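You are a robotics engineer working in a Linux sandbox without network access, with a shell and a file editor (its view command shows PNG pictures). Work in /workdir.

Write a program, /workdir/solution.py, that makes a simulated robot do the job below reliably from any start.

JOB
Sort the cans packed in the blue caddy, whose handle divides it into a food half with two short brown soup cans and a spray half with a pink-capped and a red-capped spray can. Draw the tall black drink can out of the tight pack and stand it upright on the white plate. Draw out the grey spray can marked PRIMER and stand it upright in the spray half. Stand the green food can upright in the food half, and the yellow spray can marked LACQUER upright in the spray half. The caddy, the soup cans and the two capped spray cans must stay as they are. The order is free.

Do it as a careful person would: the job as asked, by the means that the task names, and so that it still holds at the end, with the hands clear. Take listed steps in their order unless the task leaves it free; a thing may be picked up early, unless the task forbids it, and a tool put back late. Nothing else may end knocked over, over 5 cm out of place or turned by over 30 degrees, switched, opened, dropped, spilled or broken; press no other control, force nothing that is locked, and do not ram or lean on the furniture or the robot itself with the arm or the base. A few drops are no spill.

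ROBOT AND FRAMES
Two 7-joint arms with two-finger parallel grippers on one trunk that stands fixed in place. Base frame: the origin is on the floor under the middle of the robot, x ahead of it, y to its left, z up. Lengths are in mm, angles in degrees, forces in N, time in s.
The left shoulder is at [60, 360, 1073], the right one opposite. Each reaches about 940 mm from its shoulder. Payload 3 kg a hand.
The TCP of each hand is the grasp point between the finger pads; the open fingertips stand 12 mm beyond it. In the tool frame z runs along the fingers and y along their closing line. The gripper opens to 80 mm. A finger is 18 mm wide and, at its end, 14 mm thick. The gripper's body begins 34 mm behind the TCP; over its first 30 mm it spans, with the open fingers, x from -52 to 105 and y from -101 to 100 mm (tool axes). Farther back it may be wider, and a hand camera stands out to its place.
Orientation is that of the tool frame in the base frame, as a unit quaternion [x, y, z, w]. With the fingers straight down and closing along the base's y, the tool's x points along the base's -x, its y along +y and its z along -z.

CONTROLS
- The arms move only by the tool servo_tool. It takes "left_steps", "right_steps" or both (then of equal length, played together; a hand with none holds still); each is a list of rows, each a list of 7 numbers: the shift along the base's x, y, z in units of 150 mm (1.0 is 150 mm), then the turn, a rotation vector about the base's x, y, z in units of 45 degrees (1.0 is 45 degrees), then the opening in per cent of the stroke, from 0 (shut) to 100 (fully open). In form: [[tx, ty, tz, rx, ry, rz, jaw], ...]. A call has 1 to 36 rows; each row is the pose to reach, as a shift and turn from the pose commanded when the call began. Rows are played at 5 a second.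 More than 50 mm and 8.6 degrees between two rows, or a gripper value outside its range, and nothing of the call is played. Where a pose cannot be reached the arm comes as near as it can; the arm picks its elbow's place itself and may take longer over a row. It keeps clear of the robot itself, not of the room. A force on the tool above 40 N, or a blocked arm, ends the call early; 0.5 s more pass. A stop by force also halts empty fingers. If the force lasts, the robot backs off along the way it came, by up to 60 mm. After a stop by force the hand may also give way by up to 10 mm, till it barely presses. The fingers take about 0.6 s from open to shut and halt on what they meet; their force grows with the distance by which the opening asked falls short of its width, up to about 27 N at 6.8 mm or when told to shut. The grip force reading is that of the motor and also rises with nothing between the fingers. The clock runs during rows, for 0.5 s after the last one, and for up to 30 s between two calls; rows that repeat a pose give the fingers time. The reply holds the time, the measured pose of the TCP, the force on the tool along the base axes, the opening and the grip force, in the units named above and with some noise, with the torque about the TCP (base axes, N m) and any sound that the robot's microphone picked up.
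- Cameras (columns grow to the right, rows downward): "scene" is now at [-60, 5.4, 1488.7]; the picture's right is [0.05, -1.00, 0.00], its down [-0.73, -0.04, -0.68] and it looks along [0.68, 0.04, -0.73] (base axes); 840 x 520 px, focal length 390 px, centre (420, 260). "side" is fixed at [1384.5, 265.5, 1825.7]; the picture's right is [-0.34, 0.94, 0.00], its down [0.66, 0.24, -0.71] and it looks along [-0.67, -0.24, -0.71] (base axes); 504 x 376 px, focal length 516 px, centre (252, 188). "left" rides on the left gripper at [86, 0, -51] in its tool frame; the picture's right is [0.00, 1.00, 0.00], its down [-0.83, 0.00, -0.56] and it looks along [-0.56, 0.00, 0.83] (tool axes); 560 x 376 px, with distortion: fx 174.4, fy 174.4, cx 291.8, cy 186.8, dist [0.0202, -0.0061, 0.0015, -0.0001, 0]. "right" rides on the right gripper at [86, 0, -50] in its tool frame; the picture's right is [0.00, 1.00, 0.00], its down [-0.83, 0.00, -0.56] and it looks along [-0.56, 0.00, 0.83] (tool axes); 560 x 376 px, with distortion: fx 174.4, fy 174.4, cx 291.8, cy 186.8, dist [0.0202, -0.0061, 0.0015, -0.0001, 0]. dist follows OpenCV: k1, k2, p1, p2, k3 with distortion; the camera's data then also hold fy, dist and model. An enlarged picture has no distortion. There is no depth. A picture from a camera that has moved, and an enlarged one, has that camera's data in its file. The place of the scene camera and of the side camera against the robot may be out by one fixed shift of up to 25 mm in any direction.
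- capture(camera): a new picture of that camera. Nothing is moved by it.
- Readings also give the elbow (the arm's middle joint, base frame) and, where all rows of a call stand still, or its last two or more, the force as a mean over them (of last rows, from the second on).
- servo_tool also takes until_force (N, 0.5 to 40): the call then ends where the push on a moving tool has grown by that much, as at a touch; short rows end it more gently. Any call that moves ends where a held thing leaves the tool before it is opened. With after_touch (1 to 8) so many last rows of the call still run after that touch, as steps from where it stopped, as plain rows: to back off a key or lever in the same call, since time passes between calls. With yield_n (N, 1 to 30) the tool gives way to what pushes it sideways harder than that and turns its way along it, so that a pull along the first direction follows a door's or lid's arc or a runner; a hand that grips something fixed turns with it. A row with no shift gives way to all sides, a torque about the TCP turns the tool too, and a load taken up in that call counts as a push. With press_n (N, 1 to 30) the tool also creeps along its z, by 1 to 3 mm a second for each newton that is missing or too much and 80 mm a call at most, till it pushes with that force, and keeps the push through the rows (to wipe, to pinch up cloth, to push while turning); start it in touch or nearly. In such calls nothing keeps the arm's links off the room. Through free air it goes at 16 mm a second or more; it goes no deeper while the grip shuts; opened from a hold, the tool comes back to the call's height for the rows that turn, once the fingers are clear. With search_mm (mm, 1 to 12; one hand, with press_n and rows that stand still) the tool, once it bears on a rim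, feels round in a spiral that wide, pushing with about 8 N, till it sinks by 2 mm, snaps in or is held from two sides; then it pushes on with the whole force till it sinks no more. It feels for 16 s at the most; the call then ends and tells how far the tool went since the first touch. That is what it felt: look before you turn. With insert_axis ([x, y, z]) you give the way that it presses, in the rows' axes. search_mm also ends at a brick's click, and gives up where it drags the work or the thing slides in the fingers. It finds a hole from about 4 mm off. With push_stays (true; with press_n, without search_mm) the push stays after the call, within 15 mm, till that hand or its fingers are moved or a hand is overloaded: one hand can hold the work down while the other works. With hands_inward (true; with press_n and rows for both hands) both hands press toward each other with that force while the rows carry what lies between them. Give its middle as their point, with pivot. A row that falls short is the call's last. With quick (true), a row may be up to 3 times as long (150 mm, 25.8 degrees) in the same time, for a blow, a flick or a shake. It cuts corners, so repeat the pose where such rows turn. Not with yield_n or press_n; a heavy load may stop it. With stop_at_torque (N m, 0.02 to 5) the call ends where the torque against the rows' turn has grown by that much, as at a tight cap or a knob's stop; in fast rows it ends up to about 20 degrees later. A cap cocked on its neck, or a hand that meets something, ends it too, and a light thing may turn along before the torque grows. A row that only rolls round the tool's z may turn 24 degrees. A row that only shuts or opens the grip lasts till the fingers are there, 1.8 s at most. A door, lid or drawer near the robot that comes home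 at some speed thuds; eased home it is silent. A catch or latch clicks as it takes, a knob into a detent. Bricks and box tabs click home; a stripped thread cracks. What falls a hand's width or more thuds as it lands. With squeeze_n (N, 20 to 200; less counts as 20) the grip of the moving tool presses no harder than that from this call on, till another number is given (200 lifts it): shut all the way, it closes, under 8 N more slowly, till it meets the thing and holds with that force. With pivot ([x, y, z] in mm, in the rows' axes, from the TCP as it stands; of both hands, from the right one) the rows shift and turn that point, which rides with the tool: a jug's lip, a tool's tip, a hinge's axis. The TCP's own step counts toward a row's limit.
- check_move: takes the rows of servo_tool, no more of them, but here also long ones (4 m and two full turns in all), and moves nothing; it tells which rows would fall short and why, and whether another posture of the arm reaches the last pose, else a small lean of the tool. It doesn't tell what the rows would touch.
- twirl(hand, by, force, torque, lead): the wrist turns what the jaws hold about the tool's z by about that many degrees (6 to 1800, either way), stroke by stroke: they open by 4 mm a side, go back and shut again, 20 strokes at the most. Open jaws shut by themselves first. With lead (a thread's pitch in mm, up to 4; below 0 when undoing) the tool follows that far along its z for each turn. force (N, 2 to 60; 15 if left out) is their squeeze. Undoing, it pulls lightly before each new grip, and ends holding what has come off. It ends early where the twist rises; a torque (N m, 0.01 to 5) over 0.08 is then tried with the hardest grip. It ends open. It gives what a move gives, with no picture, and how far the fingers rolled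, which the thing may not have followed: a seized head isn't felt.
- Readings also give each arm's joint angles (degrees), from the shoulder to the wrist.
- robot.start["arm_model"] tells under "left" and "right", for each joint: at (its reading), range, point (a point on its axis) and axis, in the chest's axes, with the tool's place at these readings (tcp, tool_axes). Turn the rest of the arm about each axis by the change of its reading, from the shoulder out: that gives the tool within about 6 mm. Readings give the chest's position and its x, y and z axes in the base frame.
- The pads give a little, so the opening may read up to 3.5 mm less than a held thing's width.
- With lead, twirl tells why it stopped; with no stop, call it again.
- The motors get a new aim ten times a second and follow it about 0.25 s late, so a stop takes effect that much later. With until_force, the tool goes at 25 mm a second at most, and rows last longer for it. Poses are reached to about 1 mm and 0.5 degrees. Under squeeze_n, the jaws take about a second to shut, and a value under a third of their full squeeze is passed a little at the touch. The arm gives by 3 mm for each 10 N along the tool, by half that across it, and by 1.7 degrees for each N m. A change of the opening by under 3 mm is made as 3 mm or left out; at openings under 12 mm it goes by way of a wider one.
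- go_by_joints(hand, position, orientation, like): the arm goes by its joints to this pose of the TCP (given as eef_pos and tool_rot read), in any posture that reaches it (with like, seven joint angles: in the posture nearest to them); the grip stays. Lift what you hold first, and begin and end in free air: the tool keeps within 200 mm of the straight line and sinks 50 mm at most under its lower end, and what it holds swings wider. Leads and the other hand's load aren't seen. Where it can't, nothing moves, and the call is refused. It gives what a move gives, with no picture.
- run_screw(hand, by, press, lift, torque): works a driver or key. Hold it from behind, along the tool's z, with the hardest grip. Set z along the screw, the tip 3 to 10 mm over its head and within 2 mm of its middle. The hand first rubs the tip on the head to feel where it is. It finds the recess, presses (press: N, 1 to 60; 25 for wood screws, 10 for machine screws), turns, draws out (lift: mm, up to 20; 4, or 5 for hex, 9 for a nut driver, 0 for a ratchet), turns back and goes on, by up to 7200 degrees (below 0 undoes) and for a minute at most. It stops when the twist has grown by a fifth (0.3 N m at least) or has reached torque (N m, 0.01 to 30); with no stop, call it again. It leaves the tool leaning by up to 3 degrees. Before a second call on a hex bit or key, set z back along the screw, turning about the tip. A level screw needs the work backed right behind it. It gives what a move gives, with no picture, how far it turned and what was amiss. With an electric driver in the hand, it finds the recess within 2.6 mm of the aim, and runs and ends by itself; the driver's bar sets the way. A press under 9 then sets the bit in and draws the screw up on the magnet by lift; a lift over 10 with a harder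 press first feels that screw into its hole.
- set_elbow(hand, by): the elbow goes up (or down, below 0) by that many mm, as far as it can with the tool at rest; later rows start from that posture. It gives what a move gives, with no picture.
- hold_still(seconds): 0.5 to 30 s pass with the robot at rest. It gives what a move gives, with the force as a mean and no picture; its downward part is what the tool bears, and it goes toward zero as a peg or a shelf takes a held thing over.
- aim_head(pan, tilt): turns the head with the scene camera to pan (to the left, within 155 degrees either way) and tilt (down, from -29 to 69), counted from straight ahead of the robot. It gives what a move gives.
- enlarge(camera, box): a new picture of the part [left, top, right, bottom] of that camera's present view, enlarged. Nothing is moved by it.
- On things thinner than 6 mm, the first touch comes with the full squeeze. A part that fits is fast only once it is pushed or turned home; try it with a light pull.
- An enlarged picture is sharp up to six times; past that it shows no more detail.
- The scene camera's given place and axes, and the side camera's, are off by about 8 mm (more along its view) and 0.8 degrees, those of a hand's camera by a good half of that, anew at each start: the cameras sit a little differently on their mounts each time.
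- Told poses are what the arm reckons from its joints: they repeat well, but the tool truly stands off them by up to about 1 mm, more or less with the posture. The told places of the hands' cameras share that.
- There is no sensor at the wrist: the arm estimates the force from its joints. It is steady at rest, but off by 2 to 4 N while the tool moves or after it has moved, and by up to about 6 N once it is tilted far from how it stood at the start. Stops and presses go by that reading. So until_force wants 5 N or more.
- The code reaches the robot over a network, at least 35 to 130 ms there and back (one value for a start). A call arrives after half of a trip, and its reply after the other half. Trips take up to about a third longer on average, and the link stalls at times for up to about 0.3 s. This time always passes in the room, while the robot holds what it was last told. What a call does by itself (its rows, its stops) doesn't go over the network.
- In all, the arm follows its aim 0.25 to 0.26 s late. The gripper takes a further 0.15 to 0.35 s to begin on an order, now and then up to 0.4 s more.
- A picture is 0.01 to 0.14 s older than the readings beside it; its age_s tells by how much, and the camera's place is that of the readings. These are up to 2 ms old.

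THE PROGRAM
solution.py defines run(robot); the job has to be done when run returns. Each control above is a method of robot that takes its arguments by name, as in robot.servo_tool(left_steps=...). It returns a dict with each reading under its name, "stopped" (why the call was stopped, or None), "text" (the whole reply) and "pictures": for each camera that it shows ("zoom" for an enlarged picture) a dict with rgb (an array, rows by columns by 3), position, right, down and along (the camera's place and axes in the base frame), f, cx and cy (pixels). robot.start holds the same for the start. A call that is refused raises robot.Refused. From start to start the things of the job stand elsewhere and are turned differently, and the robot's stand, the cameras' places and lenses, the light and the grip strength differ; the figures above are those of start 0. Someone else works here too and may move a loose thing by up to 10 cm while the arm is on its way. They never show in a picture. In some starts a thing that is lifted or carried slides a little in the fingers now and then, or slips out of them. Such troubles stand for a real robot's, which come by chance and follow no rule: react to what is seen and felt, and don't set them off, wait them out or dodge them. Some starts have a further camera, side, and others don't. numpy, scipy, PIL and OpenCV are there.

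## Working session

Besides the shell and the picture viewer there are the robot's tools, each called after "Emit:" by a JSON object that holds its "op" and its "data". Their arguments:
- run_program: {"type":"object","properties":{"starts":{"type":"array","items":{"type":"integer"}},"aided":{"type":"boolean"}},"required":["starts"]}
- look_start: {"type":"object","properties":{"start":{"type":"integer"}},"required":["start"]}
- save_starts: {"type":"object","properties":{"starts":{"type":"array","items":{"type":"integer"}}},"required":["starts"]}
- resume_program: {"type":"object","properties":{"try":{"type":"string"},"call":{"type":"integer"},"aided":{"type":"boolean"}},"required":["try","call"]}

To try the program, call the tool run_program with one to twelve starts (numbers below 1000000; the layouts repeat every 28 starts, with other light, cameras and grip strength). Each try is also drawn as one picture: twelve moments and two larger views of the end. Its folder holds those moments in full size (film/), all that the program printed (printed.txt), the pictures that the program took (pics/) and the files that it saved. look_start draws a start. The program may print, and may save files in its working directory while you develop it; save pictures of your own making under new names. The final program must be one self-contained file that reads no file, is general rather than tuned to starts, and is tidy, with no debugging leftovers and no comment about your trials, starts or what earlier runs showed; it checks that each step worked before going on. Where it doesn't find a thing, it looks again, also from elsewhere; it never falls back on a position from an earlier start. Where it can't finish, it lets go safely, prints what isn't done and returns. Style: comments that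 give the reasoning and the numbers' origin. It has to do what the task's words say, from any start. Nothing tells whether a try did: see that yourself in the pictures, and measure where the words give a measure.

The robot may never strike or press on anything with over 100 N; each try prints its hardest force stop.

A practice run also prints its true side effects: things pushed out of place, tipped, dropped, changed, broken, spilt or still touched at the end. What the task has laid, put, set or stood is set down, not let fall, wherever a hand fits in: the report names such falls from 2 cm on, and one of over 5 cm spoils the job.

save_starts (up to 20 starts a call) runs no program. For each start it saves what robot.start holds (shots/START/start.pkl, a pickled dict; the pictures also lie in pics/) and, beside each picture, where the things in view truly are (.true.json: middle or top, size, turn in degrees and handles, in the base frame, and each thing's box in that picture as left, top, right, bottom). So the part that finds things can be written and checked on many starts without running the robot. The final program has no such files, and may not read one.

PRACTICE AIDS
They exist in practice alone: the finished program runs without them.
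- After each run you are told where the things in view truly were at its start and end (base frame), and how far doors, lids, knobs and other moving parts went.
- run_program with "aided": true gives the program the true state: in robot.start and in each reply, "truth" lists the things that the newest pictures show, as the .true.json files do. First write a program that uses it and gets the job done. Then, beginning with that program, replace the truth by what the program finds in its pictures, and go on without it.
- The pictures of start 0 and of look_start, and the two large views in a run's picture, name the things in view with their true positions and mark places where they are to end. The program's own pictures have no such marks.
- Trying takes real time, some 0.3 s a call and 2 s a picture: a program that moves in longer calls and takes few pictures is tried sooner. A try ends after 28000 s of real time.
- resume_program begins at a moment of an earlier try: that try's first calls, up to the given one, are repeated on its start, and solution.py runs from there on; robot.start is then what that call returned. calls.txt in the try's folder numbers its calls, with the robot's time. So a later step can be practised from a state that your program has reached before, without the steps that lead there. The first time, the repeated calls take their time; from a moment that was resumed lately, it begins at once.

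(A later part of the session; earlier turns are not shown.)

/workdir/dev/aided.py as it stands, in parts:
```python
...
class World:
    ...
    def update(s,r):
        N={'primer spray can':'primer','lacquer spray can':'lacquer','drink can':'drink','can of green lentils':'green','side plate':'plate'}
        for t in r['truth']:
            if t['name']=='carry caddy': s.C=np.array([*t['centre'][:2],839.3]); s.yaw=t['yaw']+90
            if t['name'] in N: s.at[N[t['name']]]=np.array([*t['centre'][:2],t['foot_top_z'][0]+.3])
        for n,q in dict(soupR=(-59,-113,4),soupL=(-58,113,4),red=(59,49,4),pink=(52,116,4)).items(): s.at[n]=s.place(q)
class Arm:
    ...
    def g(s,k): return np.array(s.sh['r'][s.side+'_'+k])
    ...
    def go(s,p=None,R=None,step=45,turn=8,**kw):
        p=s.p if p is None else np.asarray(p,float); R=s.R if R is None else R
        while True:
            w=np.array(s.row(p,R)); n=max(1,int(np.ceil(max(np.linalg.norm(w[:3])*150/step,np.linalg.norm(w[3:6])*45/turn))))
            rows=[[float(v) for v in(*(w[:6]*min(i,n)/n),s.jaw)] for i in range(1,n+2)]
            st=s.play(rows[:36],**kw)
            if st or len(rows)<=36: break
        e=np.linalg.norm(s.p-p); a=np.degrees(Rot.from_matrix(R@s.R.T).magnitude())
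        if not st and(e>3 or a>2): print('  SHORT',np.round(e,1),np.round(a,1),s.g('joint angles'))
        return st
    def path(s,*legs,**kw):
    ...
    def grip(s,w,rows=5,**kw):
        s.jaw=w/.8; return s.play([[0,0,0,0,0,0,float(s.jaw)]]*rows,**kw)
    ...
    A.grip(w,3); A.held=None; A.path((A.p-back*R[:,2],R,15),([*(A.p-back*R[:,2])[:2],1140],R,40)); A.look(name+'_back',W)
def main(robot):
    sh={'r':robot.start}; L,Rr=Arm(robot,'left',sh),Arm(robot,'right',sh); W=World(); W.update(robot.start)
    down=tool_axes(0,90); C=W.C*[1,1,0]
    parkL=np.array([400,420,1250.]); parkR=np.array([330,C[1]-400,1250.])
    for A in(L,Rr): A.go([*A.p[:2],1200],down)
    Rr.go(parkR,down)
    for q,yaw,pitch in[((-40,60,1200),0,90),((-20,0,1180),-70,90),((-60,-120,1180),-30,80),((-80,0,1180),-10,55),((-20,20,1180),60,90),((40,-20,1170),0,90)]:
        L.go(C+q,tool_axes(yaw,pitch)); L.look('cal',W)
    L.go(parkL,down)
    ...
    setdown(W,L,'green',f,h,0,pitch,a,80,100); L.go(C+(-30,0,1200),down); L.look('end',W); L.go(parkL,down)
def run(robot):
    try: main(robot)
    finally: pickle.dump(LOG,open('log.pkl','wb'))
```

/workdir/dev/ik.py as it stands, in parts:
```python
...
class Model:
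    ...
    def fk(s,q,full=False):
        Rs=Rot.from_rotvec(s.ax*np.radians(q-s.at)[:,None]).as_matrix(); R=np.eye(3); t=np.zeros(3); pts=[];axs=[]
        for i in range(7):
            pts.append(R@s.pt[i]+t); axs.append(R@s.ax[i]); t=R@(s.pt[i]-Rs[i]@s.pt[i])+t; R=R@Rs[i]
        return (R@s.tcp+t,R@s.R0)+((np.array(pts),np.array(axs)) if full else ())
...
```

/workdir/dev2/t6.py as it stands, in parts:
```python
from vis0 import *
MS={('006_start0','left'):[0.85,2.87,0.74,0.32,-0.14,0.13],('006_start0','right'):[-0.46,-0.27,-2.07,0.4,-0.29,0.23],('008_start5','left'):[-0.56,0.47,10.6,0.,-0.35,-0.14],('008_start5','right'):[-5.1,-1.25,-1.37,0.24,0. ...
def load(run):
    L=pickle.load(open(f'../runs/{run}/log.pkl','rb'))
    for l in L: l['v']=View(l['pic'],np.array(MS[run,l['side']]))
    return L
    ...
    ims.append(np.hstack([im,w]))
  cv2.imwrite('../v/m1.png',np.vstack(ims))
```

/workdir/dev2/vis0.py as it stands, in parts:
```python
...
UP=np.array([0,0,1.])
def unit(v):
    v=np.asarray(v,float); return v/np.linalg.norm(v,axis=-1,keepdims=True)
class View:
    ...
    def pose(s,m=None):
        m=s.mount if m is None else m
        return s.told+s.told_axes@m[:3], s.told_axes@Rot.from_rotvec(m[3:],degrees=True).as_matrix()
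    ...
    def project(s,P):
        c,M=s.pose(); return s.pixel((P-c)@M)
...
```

View /workdir/v/m1.png

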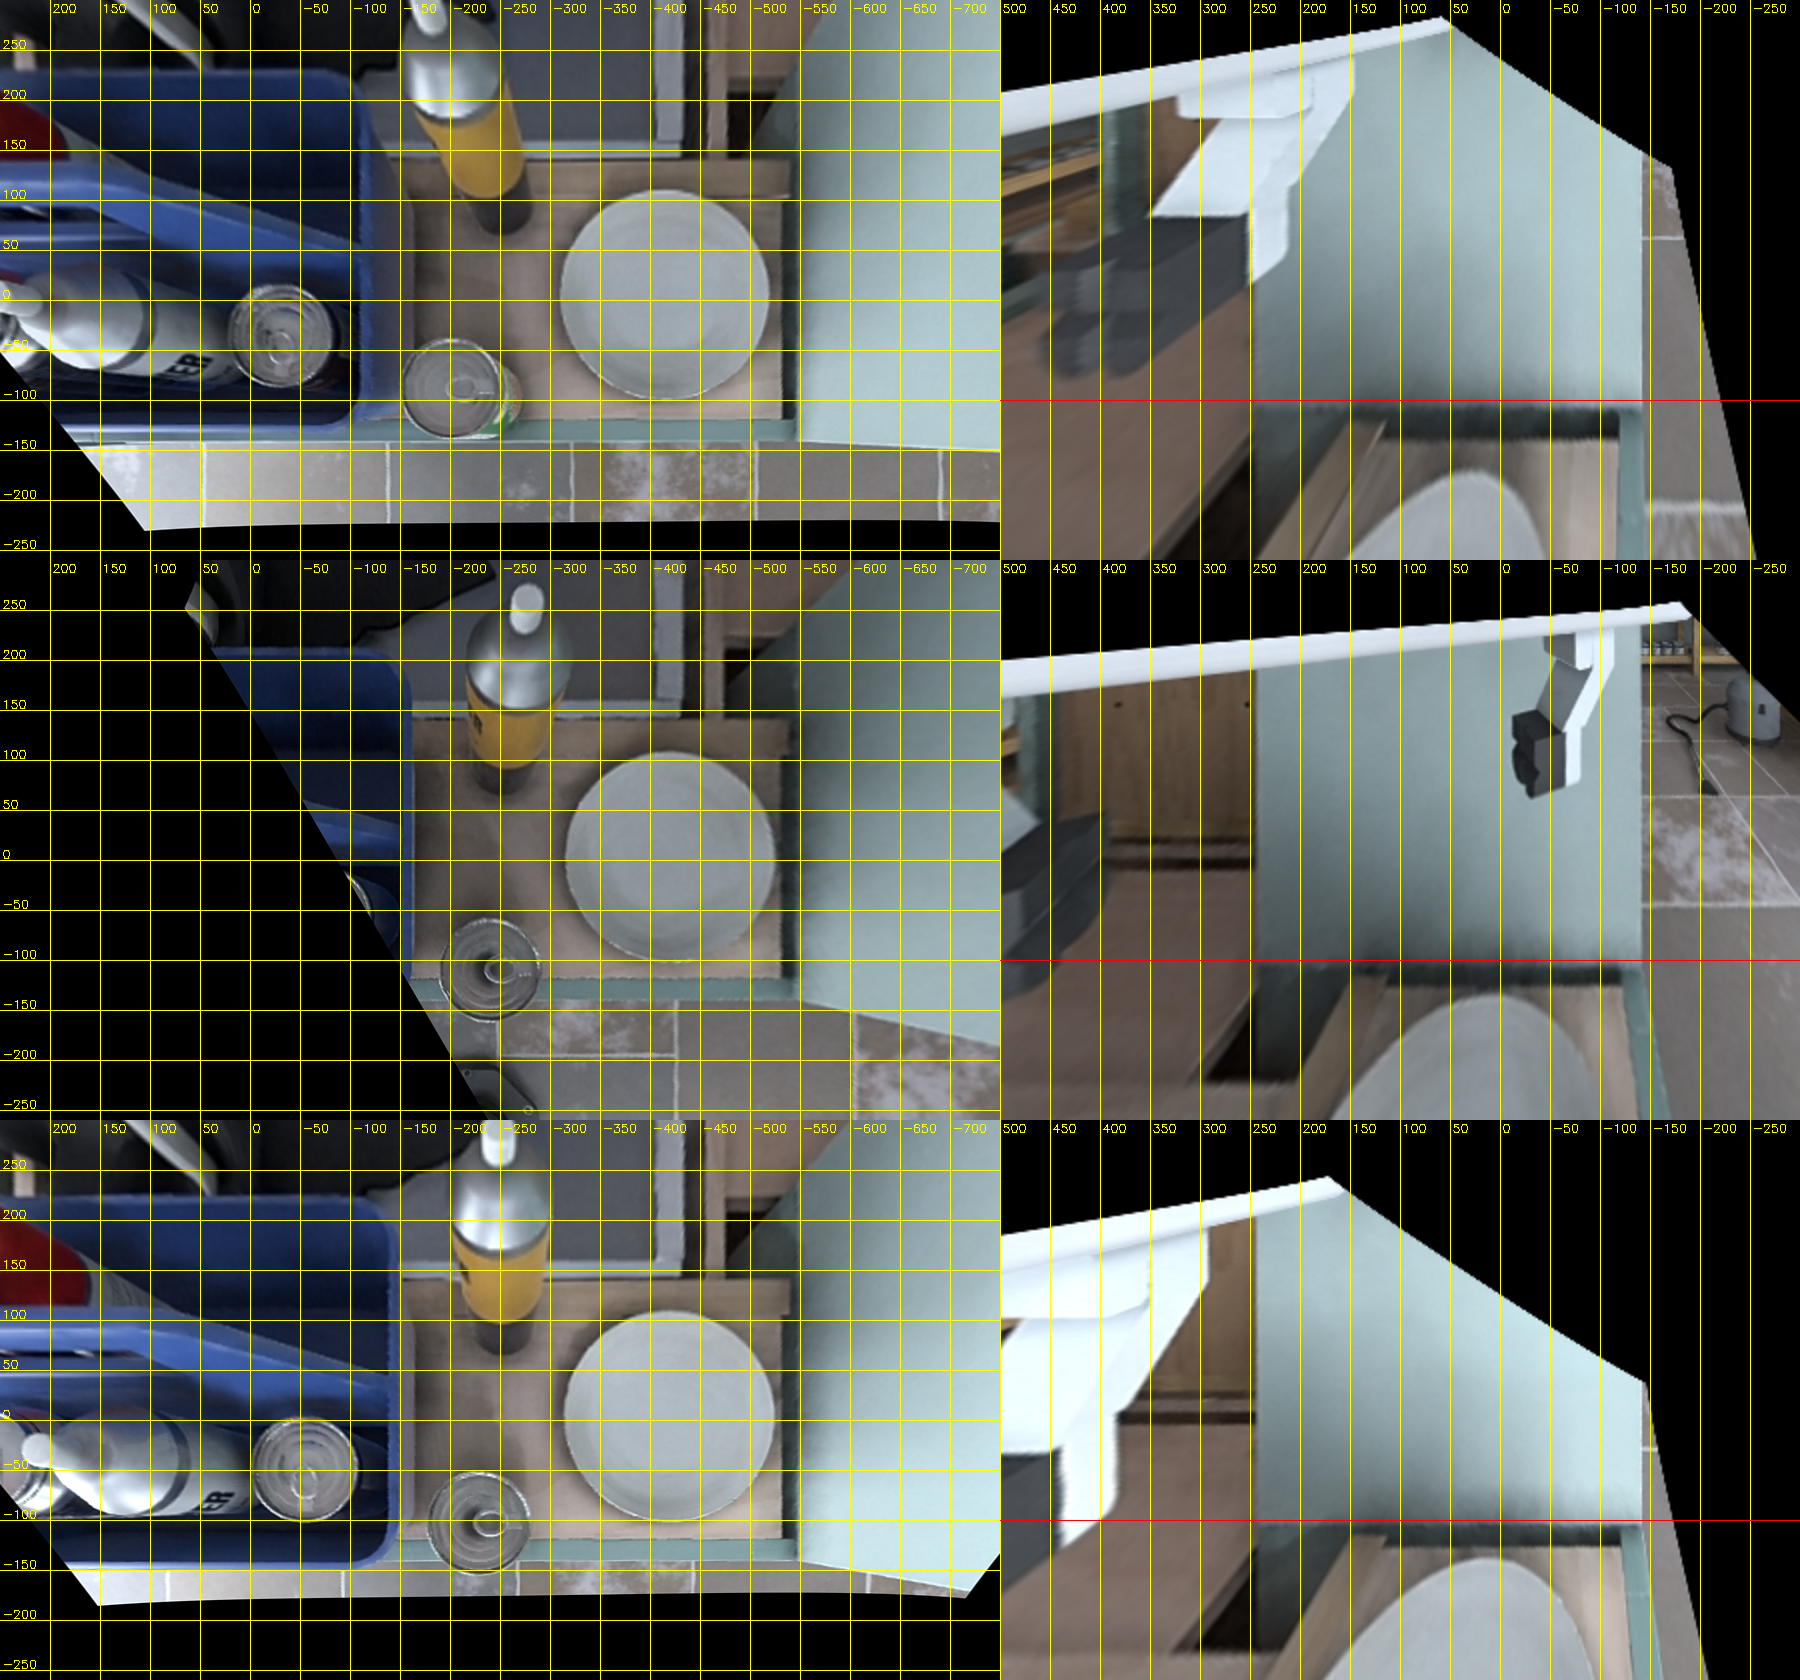

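```bash
cd /workdir/dev && cat > e4.py <<'EOF'
from ik import *
import json
Ms={s:Model(s) for s in('left','right')}
def info(side,q,C):
    t,R,pts,axs=Ms[side].fk(np.array(q,float),True); S,E,W=pts[0],pts[3],pts[5]
    n=unit(W-S); e=E-S-n*((E-S)@n); up=unit(np.array([0,0,1.])-n*n[2]); sw=np.degrees(np.arctan2(np.cross(up,e)@n,up@e))
    P=np.linspace(E,W,30); d=np.hypot(np.maximum(C[0]-141-P[:,0],0),np.maximum(P[:,1]-(C[1]-550),0)).min()
    return f'sw {sw:5.0f} E {E.round()} W {W.round()} pillar {d:.0f}'
def upik(side,p,R,q0):
    M=Ms[side]
    def res(q):
        t,Q,pts,axs=M.fk(q,True); S,E,W=pts[0],pts[3],pts[5]; n=unit(np.cross(W-S,[0,0,1.]))
        return np.r_[t-p,300*Rot.from_matrix(R@Q.T).as_rotvec(),(E-S)@n*.1]
    r=least_squares(res,q0,bounds=M.rng.T); return r.x,np.linalg.norm(r.fun[:6])
for run,C in(('008_start13',(620,240)),):
    L=pickle.load(open(f'../runs/{run}/log.pkl','rb'))
    print([t['centre'] for l in L for t in l['truth'] if t['name']=='carry caddy'][0])
    for l in L[6:]:
        q,e=upik(l['side'],l['p'],l['R'],l['q'])
        print(l['tag'],l['side'][0],l['q'].round().astype(int),info(l['side'],l['q'],C),'| up',q.round().astype(int),round(e),info(l['side'],q,C)[-10:])
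for s in range(28):
    st=pickle.load(open(f'../shots/{s}/start.pkl','rb')); print(s,np.round(st['left_eef_pos']),np.round(st['right_eef_pos']),end=' | ' if s%2==0 else '\n')
EOF
python3 e4.py
```

```text
[620.0, 240.0, 945.0]
cal r [18  4 10 94 -1 82 28] sw     1 E [ 155. -314. 1382.] W [ 502. -131. 1407.] pillar 148 | up [28  4  0 94  0 81 27] 0 pillar 149
cal r [22 10  8 89 -2 81 90] sw     2 E [ 184. -298. 1369.] W [ 524. -103. 1387.] pillar 157 | up [29 10  0 89  0 81 89] 0 pillar 160
cal r [ 27  -8  12 122 -24  37  45] sw    -2 E [  82. -329. 1397.] W [ 383.  -91. 1315.] pillar 231 | up [ 39  -8   0 122 -27  38  47] 0 pillar 227
cal r [ 28  20   9  76  -3  84 -43] sw     4 E [ 215. -263. 1343.] W [ 530.  -32. 1386.] pillar 194 | up [ 35  19   0  77   0  84 -45] 0 pillar 200
cal r [42 26  7 69 -6 76 19] sw     3 E [ 210. -211. 1322.] W [ 473.   77. 1371.] pillar 265 | up [47 26  0 69 -3 76 17] 0 pillar 272
cal r [35 19 -3 79  1 82 31] sw    -1 E [ 211. -261. 1345.] W [ 545.  -56. 1376.] pillar 182 | up [32 19  0 79  0 82 32] 0 pillar 180
lacquer_hover r [ 28  11   1 113   4  12  -5] sw     0 E [ 183. -293. 1368.] W [ 503. -116. 1225.] pillar 158 | up [ 29  11   0 113   5  12  -6] 0 pillar 159
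lacquer_pre r [ 26  19   4 117   6  -2  -7] sw     1 E [ 222. -276. 1344.] W [ 503. -114. 1122.] pillar 158 | up [ 31  19   0 117  16  -1 -16] 0 pillar 170
lacquer_at r [ 29  30   1 108   5  -3  -6] sw     0 E [ 259. -250. 1307.] W [ 538.  -92. 1079.] pillar 161 | up [ 30  30   0 108  10  -3 -10] 0 pillar 166
lacquer_held r [ 29  18   0 103   4  14  -4] sw     0 E [ 214. -276. 1349.] W [ 539.  -96. 1223.] pillar 158 | up [ 29  18   0 103   4  14  -4] 0 pillar 159
lacquer_over r [ 24  26  15  92  11  19 -23] sw     7 E [ 240. -254. 1324.] W [ 530.   -9. 1223.] pillar 197 | up [ 38  25   0  92  25  21 -32] 0 pillar 218
lacquer_low r [  5  47  37  78  22  44 -80] sw    26 E [ 330. -286. 1242.] W [ 620.  -41. 1142.] pillar 115 | up [ 31  41   0  76  53  54 -93] 0 pillar 171
lacquer_back r [  3  38  38  72  20  57 -73] sw    24 E [ 304. -296. 1280.] W [ 625.  -70. 1270.] pillar 112 | up [ 28  34   0  70  46  64 -83] 0 pillar 154
pinch_hover l [ -4  20  30  86 -12  73  27] sw   -11 E [ 237.  331. 1346.] W [ 594.  168. 1338.] pillar 478 | up [21 18  0 86 -2 72 21] 0 pillar 469
pinch_pre l [ -4  22  28  96 -14  60  29] sw   -11 E [ 249.  333. 1338.] W [ 594.  170. 1248.] pillar 480 | up [21 20  0 96 -2 59 22] 0 pillar 470
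pinch_at l [ -5  25  29  98 -17  56  30] sw   -12 E [ 260.  336. 1330.] W [ 596.  171. 1212.] pillar 481 | up [21 22  0 98 -2 55 22] 0 pillar 469
pinch_done l [-12  14  28  93  -8  70  18] sw    -7 E [ 211.  351. 1362.] W [ 587.  240. 1338.] pillar 550 | up [14 12  0 94 -1 69 14] 0 pillar 543
primer_hover r [  0  16  51 110 -49  21  45] sw    13 E [ 198. -297. 1362.] W [ 421.    4. 1243.] pillar 233 | up [ 48  10   0 113 -23  14  28] 0 pillar 276
primer_pre r [ 11  23  36 110 -73  14  66] sw    14 E [ 232. -275. 1337.] W [ 448.    3. 1163.] pillar 216 | up [ 44  18   0 114 -49   4  52] 0 pillar 258
primer_at r [ 17  34  32 100 -78  16  69] sw    17 E [ 270. -251. 1297.] W [ 482.   31. 1122.] pillar 202 | up [ 44  29   0 104 -53   4  56] 0 pillar 254
primer_held r [  2  22  54  93 -43  34  35] sw    19 E [ 218. -287. 1349.] W [ 440.   37. 1324.] pillar 228 | up [ 49  13   0  95 -14  27  19] 0 pillar 282
primer_over r [ -8  39  56  90 -40  24   8] sw    32 E [ 302. -327. 1290.] W [ 566.  -45. 1219.] pillar 118 | up [ 38  25   0  91  25  21 -33] 0 pillar 217
primer_low r [-10  44  58  90 -24  26 -22] sw    37 E [ 318. -333. 1271.] W [ 575.  -46. 1194.] pillar 105 | up [ 36  28   0  88  42  31 -60] 0 pillar 208
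primer_back r [-11  47  61  88 -17  31 -37] sw    41 E [ 327. -337. 1260.] W [ 582.  -47. 1191.] pillar 96 | up [ 35  29   0  86  47  38 -73] 0 pillar 200
drink_hover r [ 35  30  27  77 -36  53  47] sw    14 E [ 222. -201. 1308.] W [ 422.  137. 1289.] pillar 277 | up [ 55  28   0  78 -19  49  40] 0 pillar 315
drink_pre r [ 36  34  23  85 -41  42  54] sw    13 E [ 234. -191. 1292.] W [ 428.  136. 1195.] pillar 271 | up [ 54  32   0  86 -24  37  45] 0 pillar 312
drink_at r [ 37  43  22  78 -45  41  55] sw    15 E [ 258. -172. 1253.] W [ 456.  149. 1144.] pillar 261 | up [ 53  40   0  80 -25  35  46] 0 pillar 306
drink_held r [ 37  37  26  68 -37  56  45] sw    16 E [ 237. -180. 1281.] W [ 443.  154. 1284.] pillar 274 | up [ 54  34   0  69 -19  52  38] 0 pillar 311
drink_way r [ 22   2  20 115 -30  44  59] sw     1 E [ 131. -302. 1387.] W [ 416.  -50. 1290.] pillar 237 | up [ 41   2   0 115 -29  43  59] 0 pillar 237
drink_over r [ 12   6  10 121 -40  43  84] sw     1 E [ 166. -323. 1380.] W [ 497. -189. 1216.] pillar 105 | up [ 21   5   0 121 -39  42  83] 0 pillar 107
drink_low r [ 12   9   9 123 -43  38  88] sw     1 E [ 184. -321. 1373.] W [ 501. -195. 1178.] pillar 99 | up [ 21   9   0 123 -42  37  87] 0 pillar 101
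drink_back r [ 14  -3  11 118 -32  54  76] sw    -1 E [ 118. -329. 1393.] W [ 465. -166. 1309.] pillar 136 | up [ 25  -3   0 117 -32  54  77] 0 pillar 135
plate_done r [ 22  -8  12 111  -4  69  35] sw    -2 E [  87. -330. 1397.] W [ 412. -111. 1391.] pillar 202 | up [ 35  -8   0 111  -6  69  37] 0 pillar 199
green_hover l [  5   5  33 104   0  68 -32] sw    -3 E [ 152.  307. 1382.] W [ 460.   67. 1340.] pillar 377 | up [ 37   4   0 104   3  68 -34] 0 pillar 375
green_pre l [  4  14  34 117  -6  48 -29] sw    -8 E [ 198.  304. 1364.] W [ 464.   70. 1193.] pillar 381 | up [ 37  11   0 117   4  48 -36] 0 pillar 372
green_at l [  7  20  32 118 -12  41 -25] sw   -11 E [ 229.  296. 1345.] W [ 468.   68. 1134.] pillar 378 | up [ 37  17   0 118   4  40 -35] 0 pillar 366
green_held l [  4   8  35 109  -3  60 -31] sw    -5 E [ 168.  305. 1376.] W [ 461.   61. 1284.] pillar 371 | up [ 37   7   0 109   3  60 -34] 0 pillar 368
green_over l [ -2 -10  16 128   2  56  13] sw     3 E [  87.  339. 1398.] W [ 453.  258. 1282.] pillar 569 | up [ 14  -9   0 128  -2  56  15] 0 pillar 573
green_low l [ -2   2  16 137  -3  35  16] sw    -1 E [ 154.  341. 1385.] W [ 455.  265. 1145.] pillar 575 | up [ 14   2   0 137  -2  35  15] 0 pillar 574
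green_back l [ -1 -13  14 124   2  64  12] sw     4 E [  66.  339. 1399.] W [ 445.  257. 1338.] pillar 568 | up [ 14 -13   0 124  -2  64  15] 0 pillar 573
end l [ -2  -3  14 103   1  80  12] sw     1 E [ 122.  342. 1393.] W [ 505.  258. 1407.] pillar 568 | up [ 13  -3   0 103   0  80  12] 0 pillar 569
0 [ 605.  292. 1131.] [ 477. -202. 1111.] | 1 [ 592.  335. 1182.] [ 645. -167. 1152.]
2 [ 500.  283. 1175.] [ 609. -181. 1124.] | 3 [ 518.  258. 1144.] [ 526. -118. 1096.]
4 [ 596.  328. 1144.] [ 673. -146. 1158.] | 5 [ 462.  298. 1151.] [ 489. -178. 1152.]
6 [ 429.  288. 1121.] [ 624. -246. 1117.] | 7 [ 518.  292. 1092.] [ 599. -160. 1171.]
8 [ 577.  322. 1083.] [ 636. -205. 1113.] | 9 [ 620.  276. 1176.] [ 664. -220. 1116.]
10 [ 612.  322. 1154.] [ 632. -197. 1115.] | 11 [ 526.  239. 1152.] [ 563. -218. 1140.]
12 [ 519.  338. 1156.] [ 528. -143. 1096.] | 13 [ 409.  323. 1180.] [ 601. -128. 1126.]
14 [ 534.  224. 1120.] [ 449. -185. 1155.] | 15 [ 514.  234. 1132.] [ 548. -233. 1117.]
16 [ 500.  236. 1111.] [ 608. -248. 1090.] | 17 [ 537.  266. 1085.] [ 496. -177. 1190.]
18 [ 591.  236. 1152.] [ 480. -201. 1184.] | 19 [ 628.  218. 1113.] [ 532. -278. 1084.]
20 [ 549.  373. 1086.] [ 542. -122. 1139.] | 21 [ 461.  332. 1140.] [ 572.  -99. 1129.]
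22 [ 472.  314. 1103.] [ 547. -168. 1154.] | 23 [ 543.  268. 1134.] [ 565. -182. 1153.]
24 [ 537.  232. 1142.] [ 591. -289. 1133.] | 25 [ 573.  283. 1092.] [ 488. -164. 1171.]
26 [ 598.  268. 1156.] [ 536. -181. 1124.] | 27 [ 456.  306. 1167.] [ 556. -200. 1150.]
```

```bash
cd /workdir/dev2 && cat > t7.py <<'EOF'
from t6 import *
N={'primer':'primer spray can','lacquer':'lacquer spray can','drink':'drink can','green':'can of green lentils','plate':'side plate'}
def tr(l,n):
    t=[t for t in l['truth'] if t['name']==N[n]][0]; return np.array([*t['centre'][:2],{'primer':843.3,'drink':843.3}.get(n,839.3)])
# radial profile: for each height the point of the ray that passes closest to the axis
def side(v,f,h0,h1,s=.25):
    c,_=v.pose(); d=unit((f-c)*[1,1,0]); e=np.cross(UP,d); rho=np.linalg.norm((f-c)[:2])
    r=np.arange(-45,45,s); h=np.arange(h1,h0,-s); sn=r/rho
    P=f+(r*np.sqrt(1-sn**2))[None,:,None]*e-(r*sn)[None,:,None]*d+h[:,None,None]*UP
    u=v.project(P).astype(np.float32); im=cv2.remap(v.rgb[...,::-1].copy(),u[...,0],u[...,1],cv2.INTER_CUBIC)
    im=(255*(im/255)**.7).astype(np.uint8)
    for x in range(-40,41,10): cv2.line(im,(int((x+45)/s),0),(int((x+45)/s),2000),(0,255,255),1)
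    for y in range(h0,h1,10): cv2.line(im,(0,int((h1-y)/s)),(2000,int((h1-y)/s)),(0,255,255),1); cv2.putText(im,str(y),(2,int((h1-y)/s)-2),0,.4,(0,255,255))
    return im
def front(v,f,r,h0,h1,s=.25):
    c,_=v.pose(); d=unit((f-c)*[1,1,0]); e=np.cross(UP,d); a=np.arange(-20,20,s)/r; h=np.arange(h1,h0,-s)
    P=f+r*(np.sin(a)[None,:,None]*e-np.cos(a)[None,:,None]*d)+h[:,None,None]*UP
    u=v.project(P).astype(np.float32); im=cv2.remap(v.rgb[...,::-1].copy(),u[...,0],u[...,1],cv2.INTER_CUBIC)
    for y in range(h0,h1,10): cv2.line(im,(0,int((h1-y)/s)),(40,int((h1-y)/s)),(0,255,255),1); cv2.putText(im,str(y),(2,int((h1-y)/s)-2),0,.4,(0,255,255))
    return im
rows=[]
for run in('006_start0','008_start13'):
    L=load(run); T={l['tag']:l for l in L}; o=[]
    for tag,n,r,h0,h1 in[('lacquer_pre','lacquer',32,60,210),('primer_pre','primer',32,60,210),('drink_at','drink',33,40,190),('green_at','green',37,-20,130)]:
        l=T[tag]; f=tr(l,n)
        if n!='primer': o.append(side(l['v'],f,h0,h1))
        o.append(front(l['v'],f,r,h0,h1))
    rows.append(np.hstack(o))
cv2.imwrite('../v/m1.png',np.vstack(rows))
EOF
python3 t7.py
```

```text
(no output)
```

View /workdir/v/m1.png

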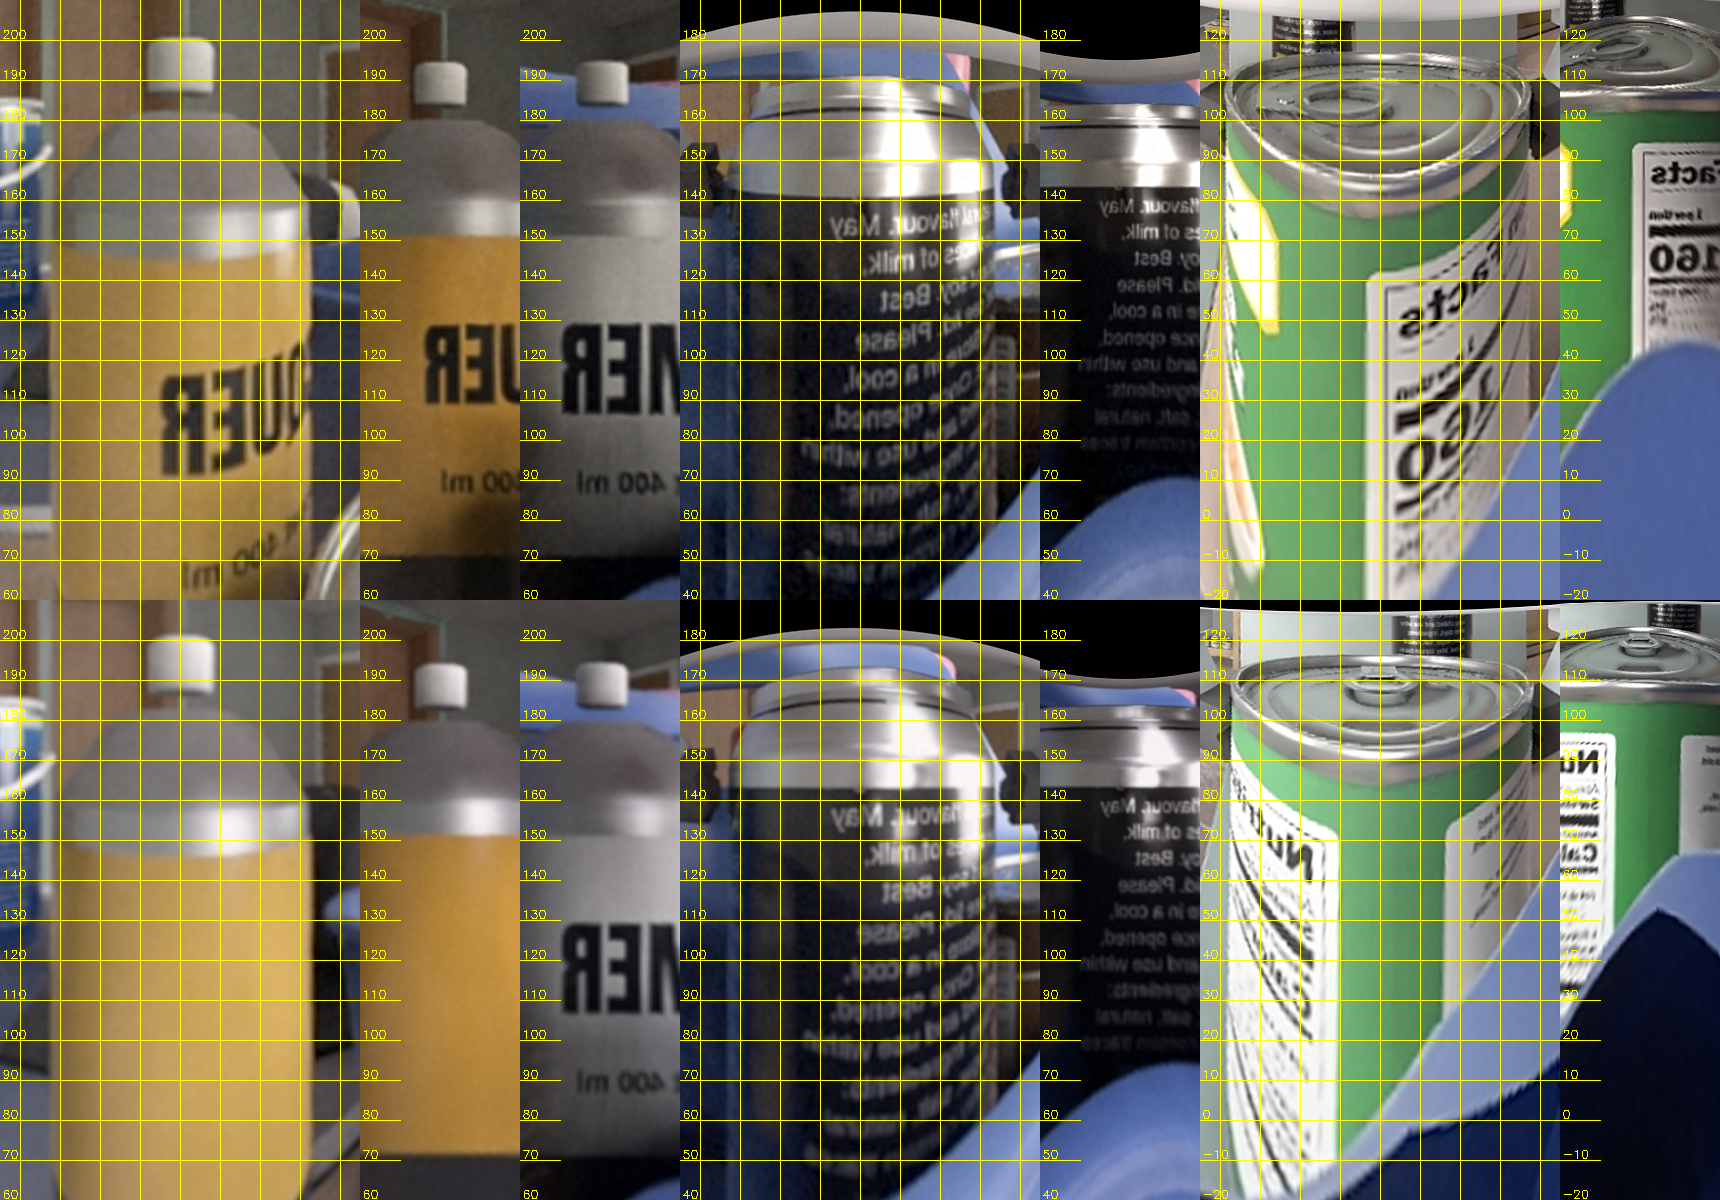

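```bash
cd /workdir && head -30 runs/008_start19/printed.txt | cut -c1-200; echo; grep hold runs/008_start5/printed.txt | cut -c1-110 | head -50; ls runs/008_start5 runs/008_start5/pics | head -20; head -12 runs/008_start5/calls.txt | cut -c1-200
```

```text
lacquer plan 30 45 27.6
   hold lacquer 43.5 rel [  3.   1. -64.] tilt 1 foot 839.0 w 63.1 ff 19.2 F [-0.2  1.3  2.2]
   hold lacquer 44.7 rel [  2.   1. -85.] tilt 1 foot 839.0 w 60.5 ff 12.2 F [1.1 0.9 4.4]
  STOP 45.8 stopped in row 2 (right hand): the held thing left the tool; the commanded pose is now the measured one
   hold lacquer 45.8 rel [   3.   -0. -127.] tilt 1 foot 839.0 w 54.9 ff 0.1 F [-0.2  2.6  1.4]
   hold lacquer 49.7 rel [-174. -239. -202.] tilt 1 foot 839.0 w 54.9 ff 0.1 F [-0.8  1.8  1. ]
   hold lacquer 51.9 rel [-176. -239. -143.] tilt 1 foot 839.0 w 54.9 ff 0.0 F [-1.2  0.3  1.9]
  STOP 53.0 stopped in row 3 (right hand): the arm was blocked; the commanded pose is now the measured one
   hold lacquer 53.0 rel [-175. -240. -130.] tilt 1 foot 839.0 w 54.9 ff 0.0 F [-1.3  0.   2.2]
  STOP 56.5 stopped in row 15 (right hand): the arm was blocked (forearm on something outside); the commanded pose is now the measured one
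   hold lacquer 56.5 rel [-172. -244. -108.] tilt 1 foot 839.0 w 54.9 ff 0.0 F [-1.   0.4  1.7]
lacquer touch at [-4.3  5.3 40.4] True
   hold lacquer 58.5 rel [-171. -245. -108.] tilt 1 foot 839.0 w 71.8 ff 0.0 F [-0.7  0.7  1.7]
  STOP 59.5 stopped in row 2 (right hand): the arm was blocked; the commanded pose is now the measured one
  STOP 60.4 stopped in row 2 (right hand): the arm was blocked; the commanded pose is now the measured one
  SHORT 166.0 1.5 [  8.5  11.8  38.3  92.6 -10.3  75.9  48.4]
  SHORT 206.2 1.3 [  8.4  11.8  38.3  92.6 -10.3  75.9  48.3]

   hold lacquer 42.3 rel [  3.   2. -64.] tilt 0 foot 839.0 w 63.2 ff 35.6 F [-2.5  2.   1.4]
   hold lacquer 43.5 rel [  3.   1. -65.] tilt 0 foot 859.0 w 63.2 ff 36.0 F [-3.   1.  -3.3]
   hold lacquer 45.0 rel [  3.   2. -65.] tilt 0 foot 983.0 w 63.2 ff 35.2 F [-2.8  1.4 -1.9]
   hold lacquer 47.0 rel [  2.   2. -65.] tilt 0 foot 979.0 w 63.2 ff 35.0 F [-2.2  1.1 -1.2]
   hold lacquer 49.4 rel [  0.   4. -64.] tilt 0 foot 919.0 w 63.2 ff 35.5 F [-2.   0.6 -3.3]
   hold lacquer 50.8 rel [  0.   4. -65.] tilt 0 foot 851.0 w 63.2 ff 35.4 F [-2.1 -0.2 -3.7]
   hold lacquer 52.9 rel [ -0.   3. -65.] tilt 0 foot 844.0 w 63.2 ff 35.5 F [-1.7  0.  -0.9]
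   hold lacquer 54.4 rel [ -0.   3. -65.] tilt 0 foot 844.0 w 72.2 ff 0.0 F [-1.8 -0.1  1.2]
   hold lacquer 70.0 rel [  2.   0. -78.] tilt 0 foot 844.0 w 62.8 ff 42.3 F [ 0.2  0.9 -0.8]
   hold lacquer 71.1 rel [ -0.  -0. -79.] tilt 0 foot 857.0 w 62.8 ff 43.0 F [-1.3  1.  -4.5]
   hold lacquer 73.5 rel [  1.   0. -78.] tilt 0 foot 857.0 w 62.8 ff 42.4 F [-0.3 -0.7 -3.5]
   hold lacquer 76.0 rel [  2.   0. -78.] tilt 0 foot 844.0 w 62.8 ff 42.3 F [-0.4 -0.5 -2.1]
   hold lacquer 78.0 rel [  2.  -0. -81.] tilt 0 foot 843.0 w 79.7 ff 0.1 F [ 0.1 -1.7  2.3]
   hold primer 90.7 rel [  3.   2. -64.] tilt 0 foot 843.0 w 63.4 ff 35.0 F [-3.   2.2  1.6]
   hold primer 91.8 rel [  2.   2. -64.] tilt 0 foot 863.0 w 63.4 ff 35.1 F [-2.3  0.6 -3.6]
   hold primer 94.2 rel [  2.   1. -64.] tilt 0 foot 1073.0 w 63.4 ff 35.0 F [-1.7  1.1 -3. ]
   hold primer 97.0 rel [  3.   2. -64.] tilt 0 foot 979.0 w 63.4 ff 35.1 F [-3.2  0.7 -2.2]
   hold primer 99.5 rel [ -0.   2. -64.] tilt 0 foot 923.0 w 63.4 ff 34.6 F [-2.8  0.1 -4.2]
   hold primer 101.0 rel [  0.   2. -64.] tilt 0 foot 851.0 w 63.4 ff 35.4 F [-2.2 -0.3 -3.1]
   hold primer 103.0 rel [  0.   3. -64.] tilt 0 foot 844.0 w 63.4 ff 34.7 F [-2.  -0.3 -0.4]
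   hold primer 105.3 rel [ -0.   2. -64.] tilt 0 foot 843.0 w 72.4 ff 0.0 F [-1.8 -0.8  1.3]
   hold drink 120.8 rel [  2.   1. -64.] tilt 0 foot 843.0 w 65.5 ff 36.8 F [-1.9  0.5  1.8]
   hold drink 122.0 rel [  1.   1. -64.] tilt 0 foot 863.0 w 65.5 ff 36.9 F [-2.   0.1 -4.5]
   hold drink 123.7 rel [  2.   1. -64.] tilt 1 foot 988.0 w 65.5 ff 36.8 F [-0.7  0.7 -5.3]
   hold drink 127.1 rel [  3.  -1. -64.] tilt 1 foot 988.0 w 65.5 ff 36.5 F [-0.3  0.5 -4.8]
   hold drink 130.3 rel [  2.  -2. -67.] tilt 1 foot 985.0 w 65.2 ff 34.8 F [ 1.3  1.  -4.5]
   hold drink 132.1 rel [  2.  -0. -67.] tilt 0 foot 892.0 w 65.2 ff 34.5 F [ 0.3  1.2 -4.8]
   hold drink 133.3 rel [  1.  -1. -67.] tilt 0 foot 850.0 w 65.2 ff 34.7 F [ 0.1  1.3 -3.3]
   hold drink 135.0 rel [  1.  -1. -67.] tilt 0 foot 845.0 w 65.2 ff 34.3 F [ 0.7  0.5 -1.2]
   hold drink 136.5 rel [  2.  -1. -67.] tilt 0 foot 845.0 w 79.9 ff 0.0 F [0.5 0.2 1.1]
   hold green 151.6 rel [ -1.  -0. -39.] tilt 1 foot 839.0 w 75.1 ff 38.9 F [ 0.4  1.1 -1.3]
   hold green 152.7 rel [ -0.   0. -39.] tilt 1 foot 859.0 w 75.1 ff 39.2 F [-0.8 -0.7 -6.7]
   hold green 154.4 rel [ -0.   0. -39.] tilt 1 foot 989.0 w 75.1 ff 38.6 F [-0.2  1.1 -6.5]
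   hold green 157.1 rel [ -0.  -1. -39.] tilt 1 foot 989.0 w 75.1 ff 38.9 F [-1.2  0.2 -4.9]
   hold green 160.2 rel [  0.  -0. -39.] tilt 1 foot 989.0 w 75.1 ff 38.7 F [-0.5 -0.7 -4.7]
   hold green 162.2 rel [ -0.  -1. -40.] tilt 1 foot 851.0 w 75.1 ff 38.5 F [-0.4  0.3 -4. ]
   hold green 164.2 rel [ -0.  -1. -40.] tilt 1 foot 843.0 w 75.1 ff 38.9 F [-1.4 -0.4 -2.9]
   hold green 165.5 rel [ -1.  -1. -41.] tilt 0 foot 843.0 w 79.9 ff 0.2 F [-1.2 -0.4 -0.2]
runs/008_start5:
calls.txt
film
film.png
log.pkl
pics
printed.txt
solution.py

runs/008_start5/pics:
000_left.json
000_left.png
000_right.json
000_right.png
000_scene.json
000_scene.png
000_side.json
000_side.png
006_left.json
006_left.png
1 1.2 s servo_tool
2 2.3 s servo_tool
3 3.9 s servo_tool
4 5.6 s servo_tool
5 5.7 s capture
6 8.2 s servo_tool
7 8.3 s capture
8 10.2 s servo_tool
9 10.3 s capture
10 12.0 s servo_tool
11 12.0 s capture
12 14.8 s servo_tool
```

```bash
cd /workdir && sed -n 28,46p runs/008_start19/calls.txt; grep -m3 hold runs/008_start13/printed.txt;  grep -m3 hold runs/006_start0/printed.txt; grep -m3 hold runs/007_start3/printed.txt
python3 - <<'EOF'
s=open('dev/aided.py').read()
s=s[:s.index('def main(robot)')].replace("while True:\n            w=np.array","for _ in range(3):\n            w=np.array")
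s+='''
def run(robot):
    sh={'r':robot.start}; A=Arm(robot,'right',sh); W=World()
    p,R=A.p,A.R; print(p,A.g('gripper_width'))
    A.held='lacquer'
    for k in range(3):
        A.grip(55 if k<2 else 0,5); st=A.path((p+20*UP,R,7))
        if not st: st=A.path((p+40*UP,R,10))
        if st or A.g('gripper_width')<62:
            A.grip(80); A.path((p,R,10))
        else:
            A.go(p+8*UP,R,step=10); A.go(p-10*UP,R,step=2,until_force=5); A.grip(80); A.path((p,R,10))
    A.held=None
    A.path((p-60*R[:,2],R,20),(p-60*R[:,2]+150*UP,R,40))
    for by in(-40,300,300):
        r=robot.set_elbow(hand='right',by=by); print(r['time_s'],r['text'][:300],r['right_elbow'],r['right_joint angles'])
'''
open('solution.py','w').write(s)
EOF
```

```text
28 35.3 s capture
29 35.5 s check_move
30 38.0 s servo_tool
31 38.1 s capture
32 39.5 s servo_tool
33 39.6 s capture
34 41.4 s servo_tool
35 41.5 s capture
36 43.5 s servo_tool
37 44.7 s servo_tool
38 45.8 s servo_tool
39 45.9 s capture
40 49.7 s servo_tool
41 49.8 s capture
42 51.9 s servo_tool
43 53.0 s servo_tool
44 53.1 s capture
45 56.5 s servo_tool
46 58.5 s servo_tool
   hold lacquer 42.3 rel [  4.   2. -65.] tilt 0 foot 839.0 w 63.4 ff 31.4 F [0.7 0.2 0.6]
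   hold lacquer 43.5 rel [  4.   2. -65.] tilt 0 foot 859.0 w 63.4 ff 31.3 F [ 0.4  1.9 -4.1]
   hold lacquer 45.0 rel [  4.   3. -65.] tilt 0 foot 983.0 w 63.4 ff 31.4 F [-0.4  2.  -4.2]
   hold lacquer 50.9 rel [  3.   2. -65.] tilt 0 foot 839.0 w 63.6 ff 26.9 F [2.8 0.3 1.4]
   hold lacquer 51.9 rel [  4.   2. -65.] tilt 1 foot 848.0 w 63.6 ff 27.0 F [ 1.4  0.9 -3.2]
   hold lacquer 53.3 rel [  4.   2. -65.] tilt 0 foot 879.0 w 63.6 ff 27.0 F [ 2.3  0.7 -2.4]
   hold lacquer 9.3 rel [  1.   1. -78.] tilt 0 foot 839.0 w 63.0 ff 29.9 F [ 0.9 -0.7  0.4]
   hold lacquer 10.9 rel [  1.  -0. -78.] tilt 0 foot 854.0 w 63.0 ff 29.7 F [ 1.1 -0.5 -3.2]
   hold lacquer 12.8 rel [  0.   1. -78.] tilt 0 foot 854.0 w 63.0 ff 30.7 F [ 1.1 -1.5 -1.4]
```

Emit:
{"op": "resume_program", "data": {"try": "008_start19", "call": 35, "aided": true}}

```text
start 19: the program ran to its end; ended at 79 s after 23 calls; force stops 0; side effects: none; picture: runs/009_start19/film.png
truly, at the start (base frame, mm): drink can middle [612.0, 176.0, 926.0], turned -90.0 degrees; side plate middle [729.0, -293.0, 849.0], turned -93.0 degrees; primer spray can middle [611.0, 104.0, 934.0], turned -90.0 degrees; can of green lentils middle [636.0, -96.0, 894.0], turned -6.0 degrees; lacquer spray can middle [566.0, -215.0, 931.0], turned -140.0 degrees; lacquer can button middle [569.0, -215.0, 1033.0], slid to -0.0 (shut 0.0, open 4.0); lid middle [721.0, 256.0, 1035.0], turned -90.0 degrees; primer can button middle [611.0, 104.0, 1037.0], slid to -0.0 (shut 0.0, open 4.0); lid middle [728.0, 190.0, 997.0], turned -90.0 degrees; air freshener can middle [727.0, 259.0, 943.0], turned -90.0 degrees; can of soup middle [612.0, 253.0, 898.0], turned -90.0 degrees; penetrating oil can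 middle [729.0, 190.0, 925.0], turned -90.0 degrees; carry caddy middle [670.0, 140.0, 945.0], turned -90.0 degrees; can of soup middle [611.0, 27.0, 898.0], turned -90.0 degrees; hard hat middle [1005.0, 200.0, 911.0], turned -60.0 degrees
truly, at the end (base frame, mm): drink can middle [612.0, 176.0, 926.0], turned -90.0 degrees; side plate middle [729.0, -293.0, 849.0], turned -93.0 degrees; primer spray can middle [611.0, 104.0, 934.0], turned -90.0 degrees; can of green lentils middle [636.0, -96.0, 894.0], turned -6.0 degrees; lacquer spray can middle [565.0, -213.0, 931.0], turned -141.0 degrees; lacquer can button middle [568.0, -213.0, 1033.0], slid to -0.0 (shut 0.0, open 4.0); primer can button middle [611.0, 104.0, 1037.0], slid to -0.0 (shut 0.0, open 4.0); can of soup middle [611.0, 27.0, 898.0], turned -90.0 degrees; lid middle [721.0, 256.0, 1035.0], turned -90.0 degrees; can of soup middle [612.0, 253.0, 898.0], turned -90.0 degrees
truly, parts that move: lacquer can button slides from 0 (shut) to 4 (open) mm: -0 at the start, -0 to -0 on the way, -0 at the end; primer can button slides from 0 (shut) to 4 (open) mm: -0 at the start, -0 to -0 on the way, -0 at the end
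tilt 1 foot 839.0 w 62.8 ff 23.9 F [ 1.8  1.1 21.9]
  SHORT 7.9 0.9 [ 92.5 -18.2 -75.3 154.7  15.5 -15.7 -36. ]
  STOP 59.0 stopped in row 4 (right hand): the force on the tool changed by as much as was asked; the commanded pose now lies on the row's line, as far along as t
   hold lacquer 59.0 rel [  2.   2. -76.] tilt 1 foot 840.0 w 62.9 ff 23.6 F [-1.2  2.1 -2.4]
   hold lacquer 60.8 rel [  2.   1. -78.] tilt 1 foot 839.0 w 80.0 ff 0.0 F [-0.8  1.5  1.4]
   hold lacquer 61.8 rel [  2.   1. -64.] tilt 1 foot 839.0 w 80.0 ff 0.1 F [-1.   1.2  2.1]
   hold lacquer 63.8 rel [  2.   1. -64.] tilt 1 foot 839.0 w 63.3 ff 23.9 F [-1.   1.3  2.5]
   hold lacquer 65.0 rel [  2.   2. -65.] tilt 2 foot 858.0 w 63.3 ff 23.8 F [ 0.3  0.9 -3.4]
   hold lacquer 66.2 rel [  2.   2. -65.] tilt 2 foot 878.0 w 63.3 ff 23.8 F [ 0.1  1.4 -1.9]
   hold lacquer 67.8 rel [  2.   2. -64.] tilt 2 foot 846.0 w 63.3 ff 24.5 F [-0.9  2.5 -3.2]
  STOP 69.9 stopped in row 7 (right hand): the force on the tool changed by as much as was asked; the commanded pose now lies on the row's line, as far along as t
   hold lacquer 69.9 rel [  2.   2. -65.] tilt 2 foot 839.0 w 63.3 ff 24.4 F [-0.2  1.6 -2.3]
   hold lacquer 71.7 rel [  2.   3. -65.] tilt 1 foot 839.0 w 80.0 ff 0.0 F [0.5 2.  1.7]
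   hold lacquer 72.5 rel [  2.   3. -64.] tilt 1 foot 839.0 w 80.0 ff 0.1 F [-1.2  1.5  1.4]
76.4 time_s: 76.4
left_eef_pos: [400.2, 419.7, 1250.0]
left_tool_rot: [0.001, 1.0, 0.0, 0.002]
left_wrist_force: [0.4, 0.6, 1.5]
left_torque: [-0.1, -0.11, -0.16]
left_gripper_width: 80.0
left_finger_force: 0.0
left_joint angles: [-9.0, -37.6, -0.7, 127.5, -0.4, 89.8, -9.7]
left_elbow: [-66.0, 340.8, 137 [9.9, -532.0, 1345.8] [55.7, -42.9, -42.2, 148.9, -38.3, 23.6, 10.4]
78.2 time_s: 78.2
left_eef_pos: [400.1, 419.8, 1250.0]
left_tool_rot: [0.001, 1.0, 0.0, 0.002]
left_wrist_force: [0.1, -0.6, 1.5]
left_torque: [0.11, -0.07, -0.3]
left_gripper_width: 80.0
left_finger_force: 0.1
left_joint angles: [-9.0, -37.6, -0.7, 127.5, -0.4, 89.8, -9.6]
left_elbow: [-66.0, 340.8, 137 [-30.2, -424.1, 1380.2] [26.8, -33.9, -12.0, 150.9, 11.9, 18.7, -25.6]
79.1 time_s: 79.1
left_eef_pos: [400.1, 419.8, 1250.0]
left_tool_rot: [0.001, 1.0, 0.0, 0.002]
left_wrist_force: [0.0, -0.6, 1.5]
left_torque: [0.1, -0.1, -0.3]
left_gripper_width: 80.0
left_finger_force: 0.1
left_joint angles: [-9.0, -37.6, -0.7, 127.5, -0.4, 89.8, -9.7]
left_elbow: [-66.0, 340.8, 1374. [-30.2, -425.0, 1380.0] [26.8, -33.9, -12.0, 150.9, 11.7, 18.7, -25.5]
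```

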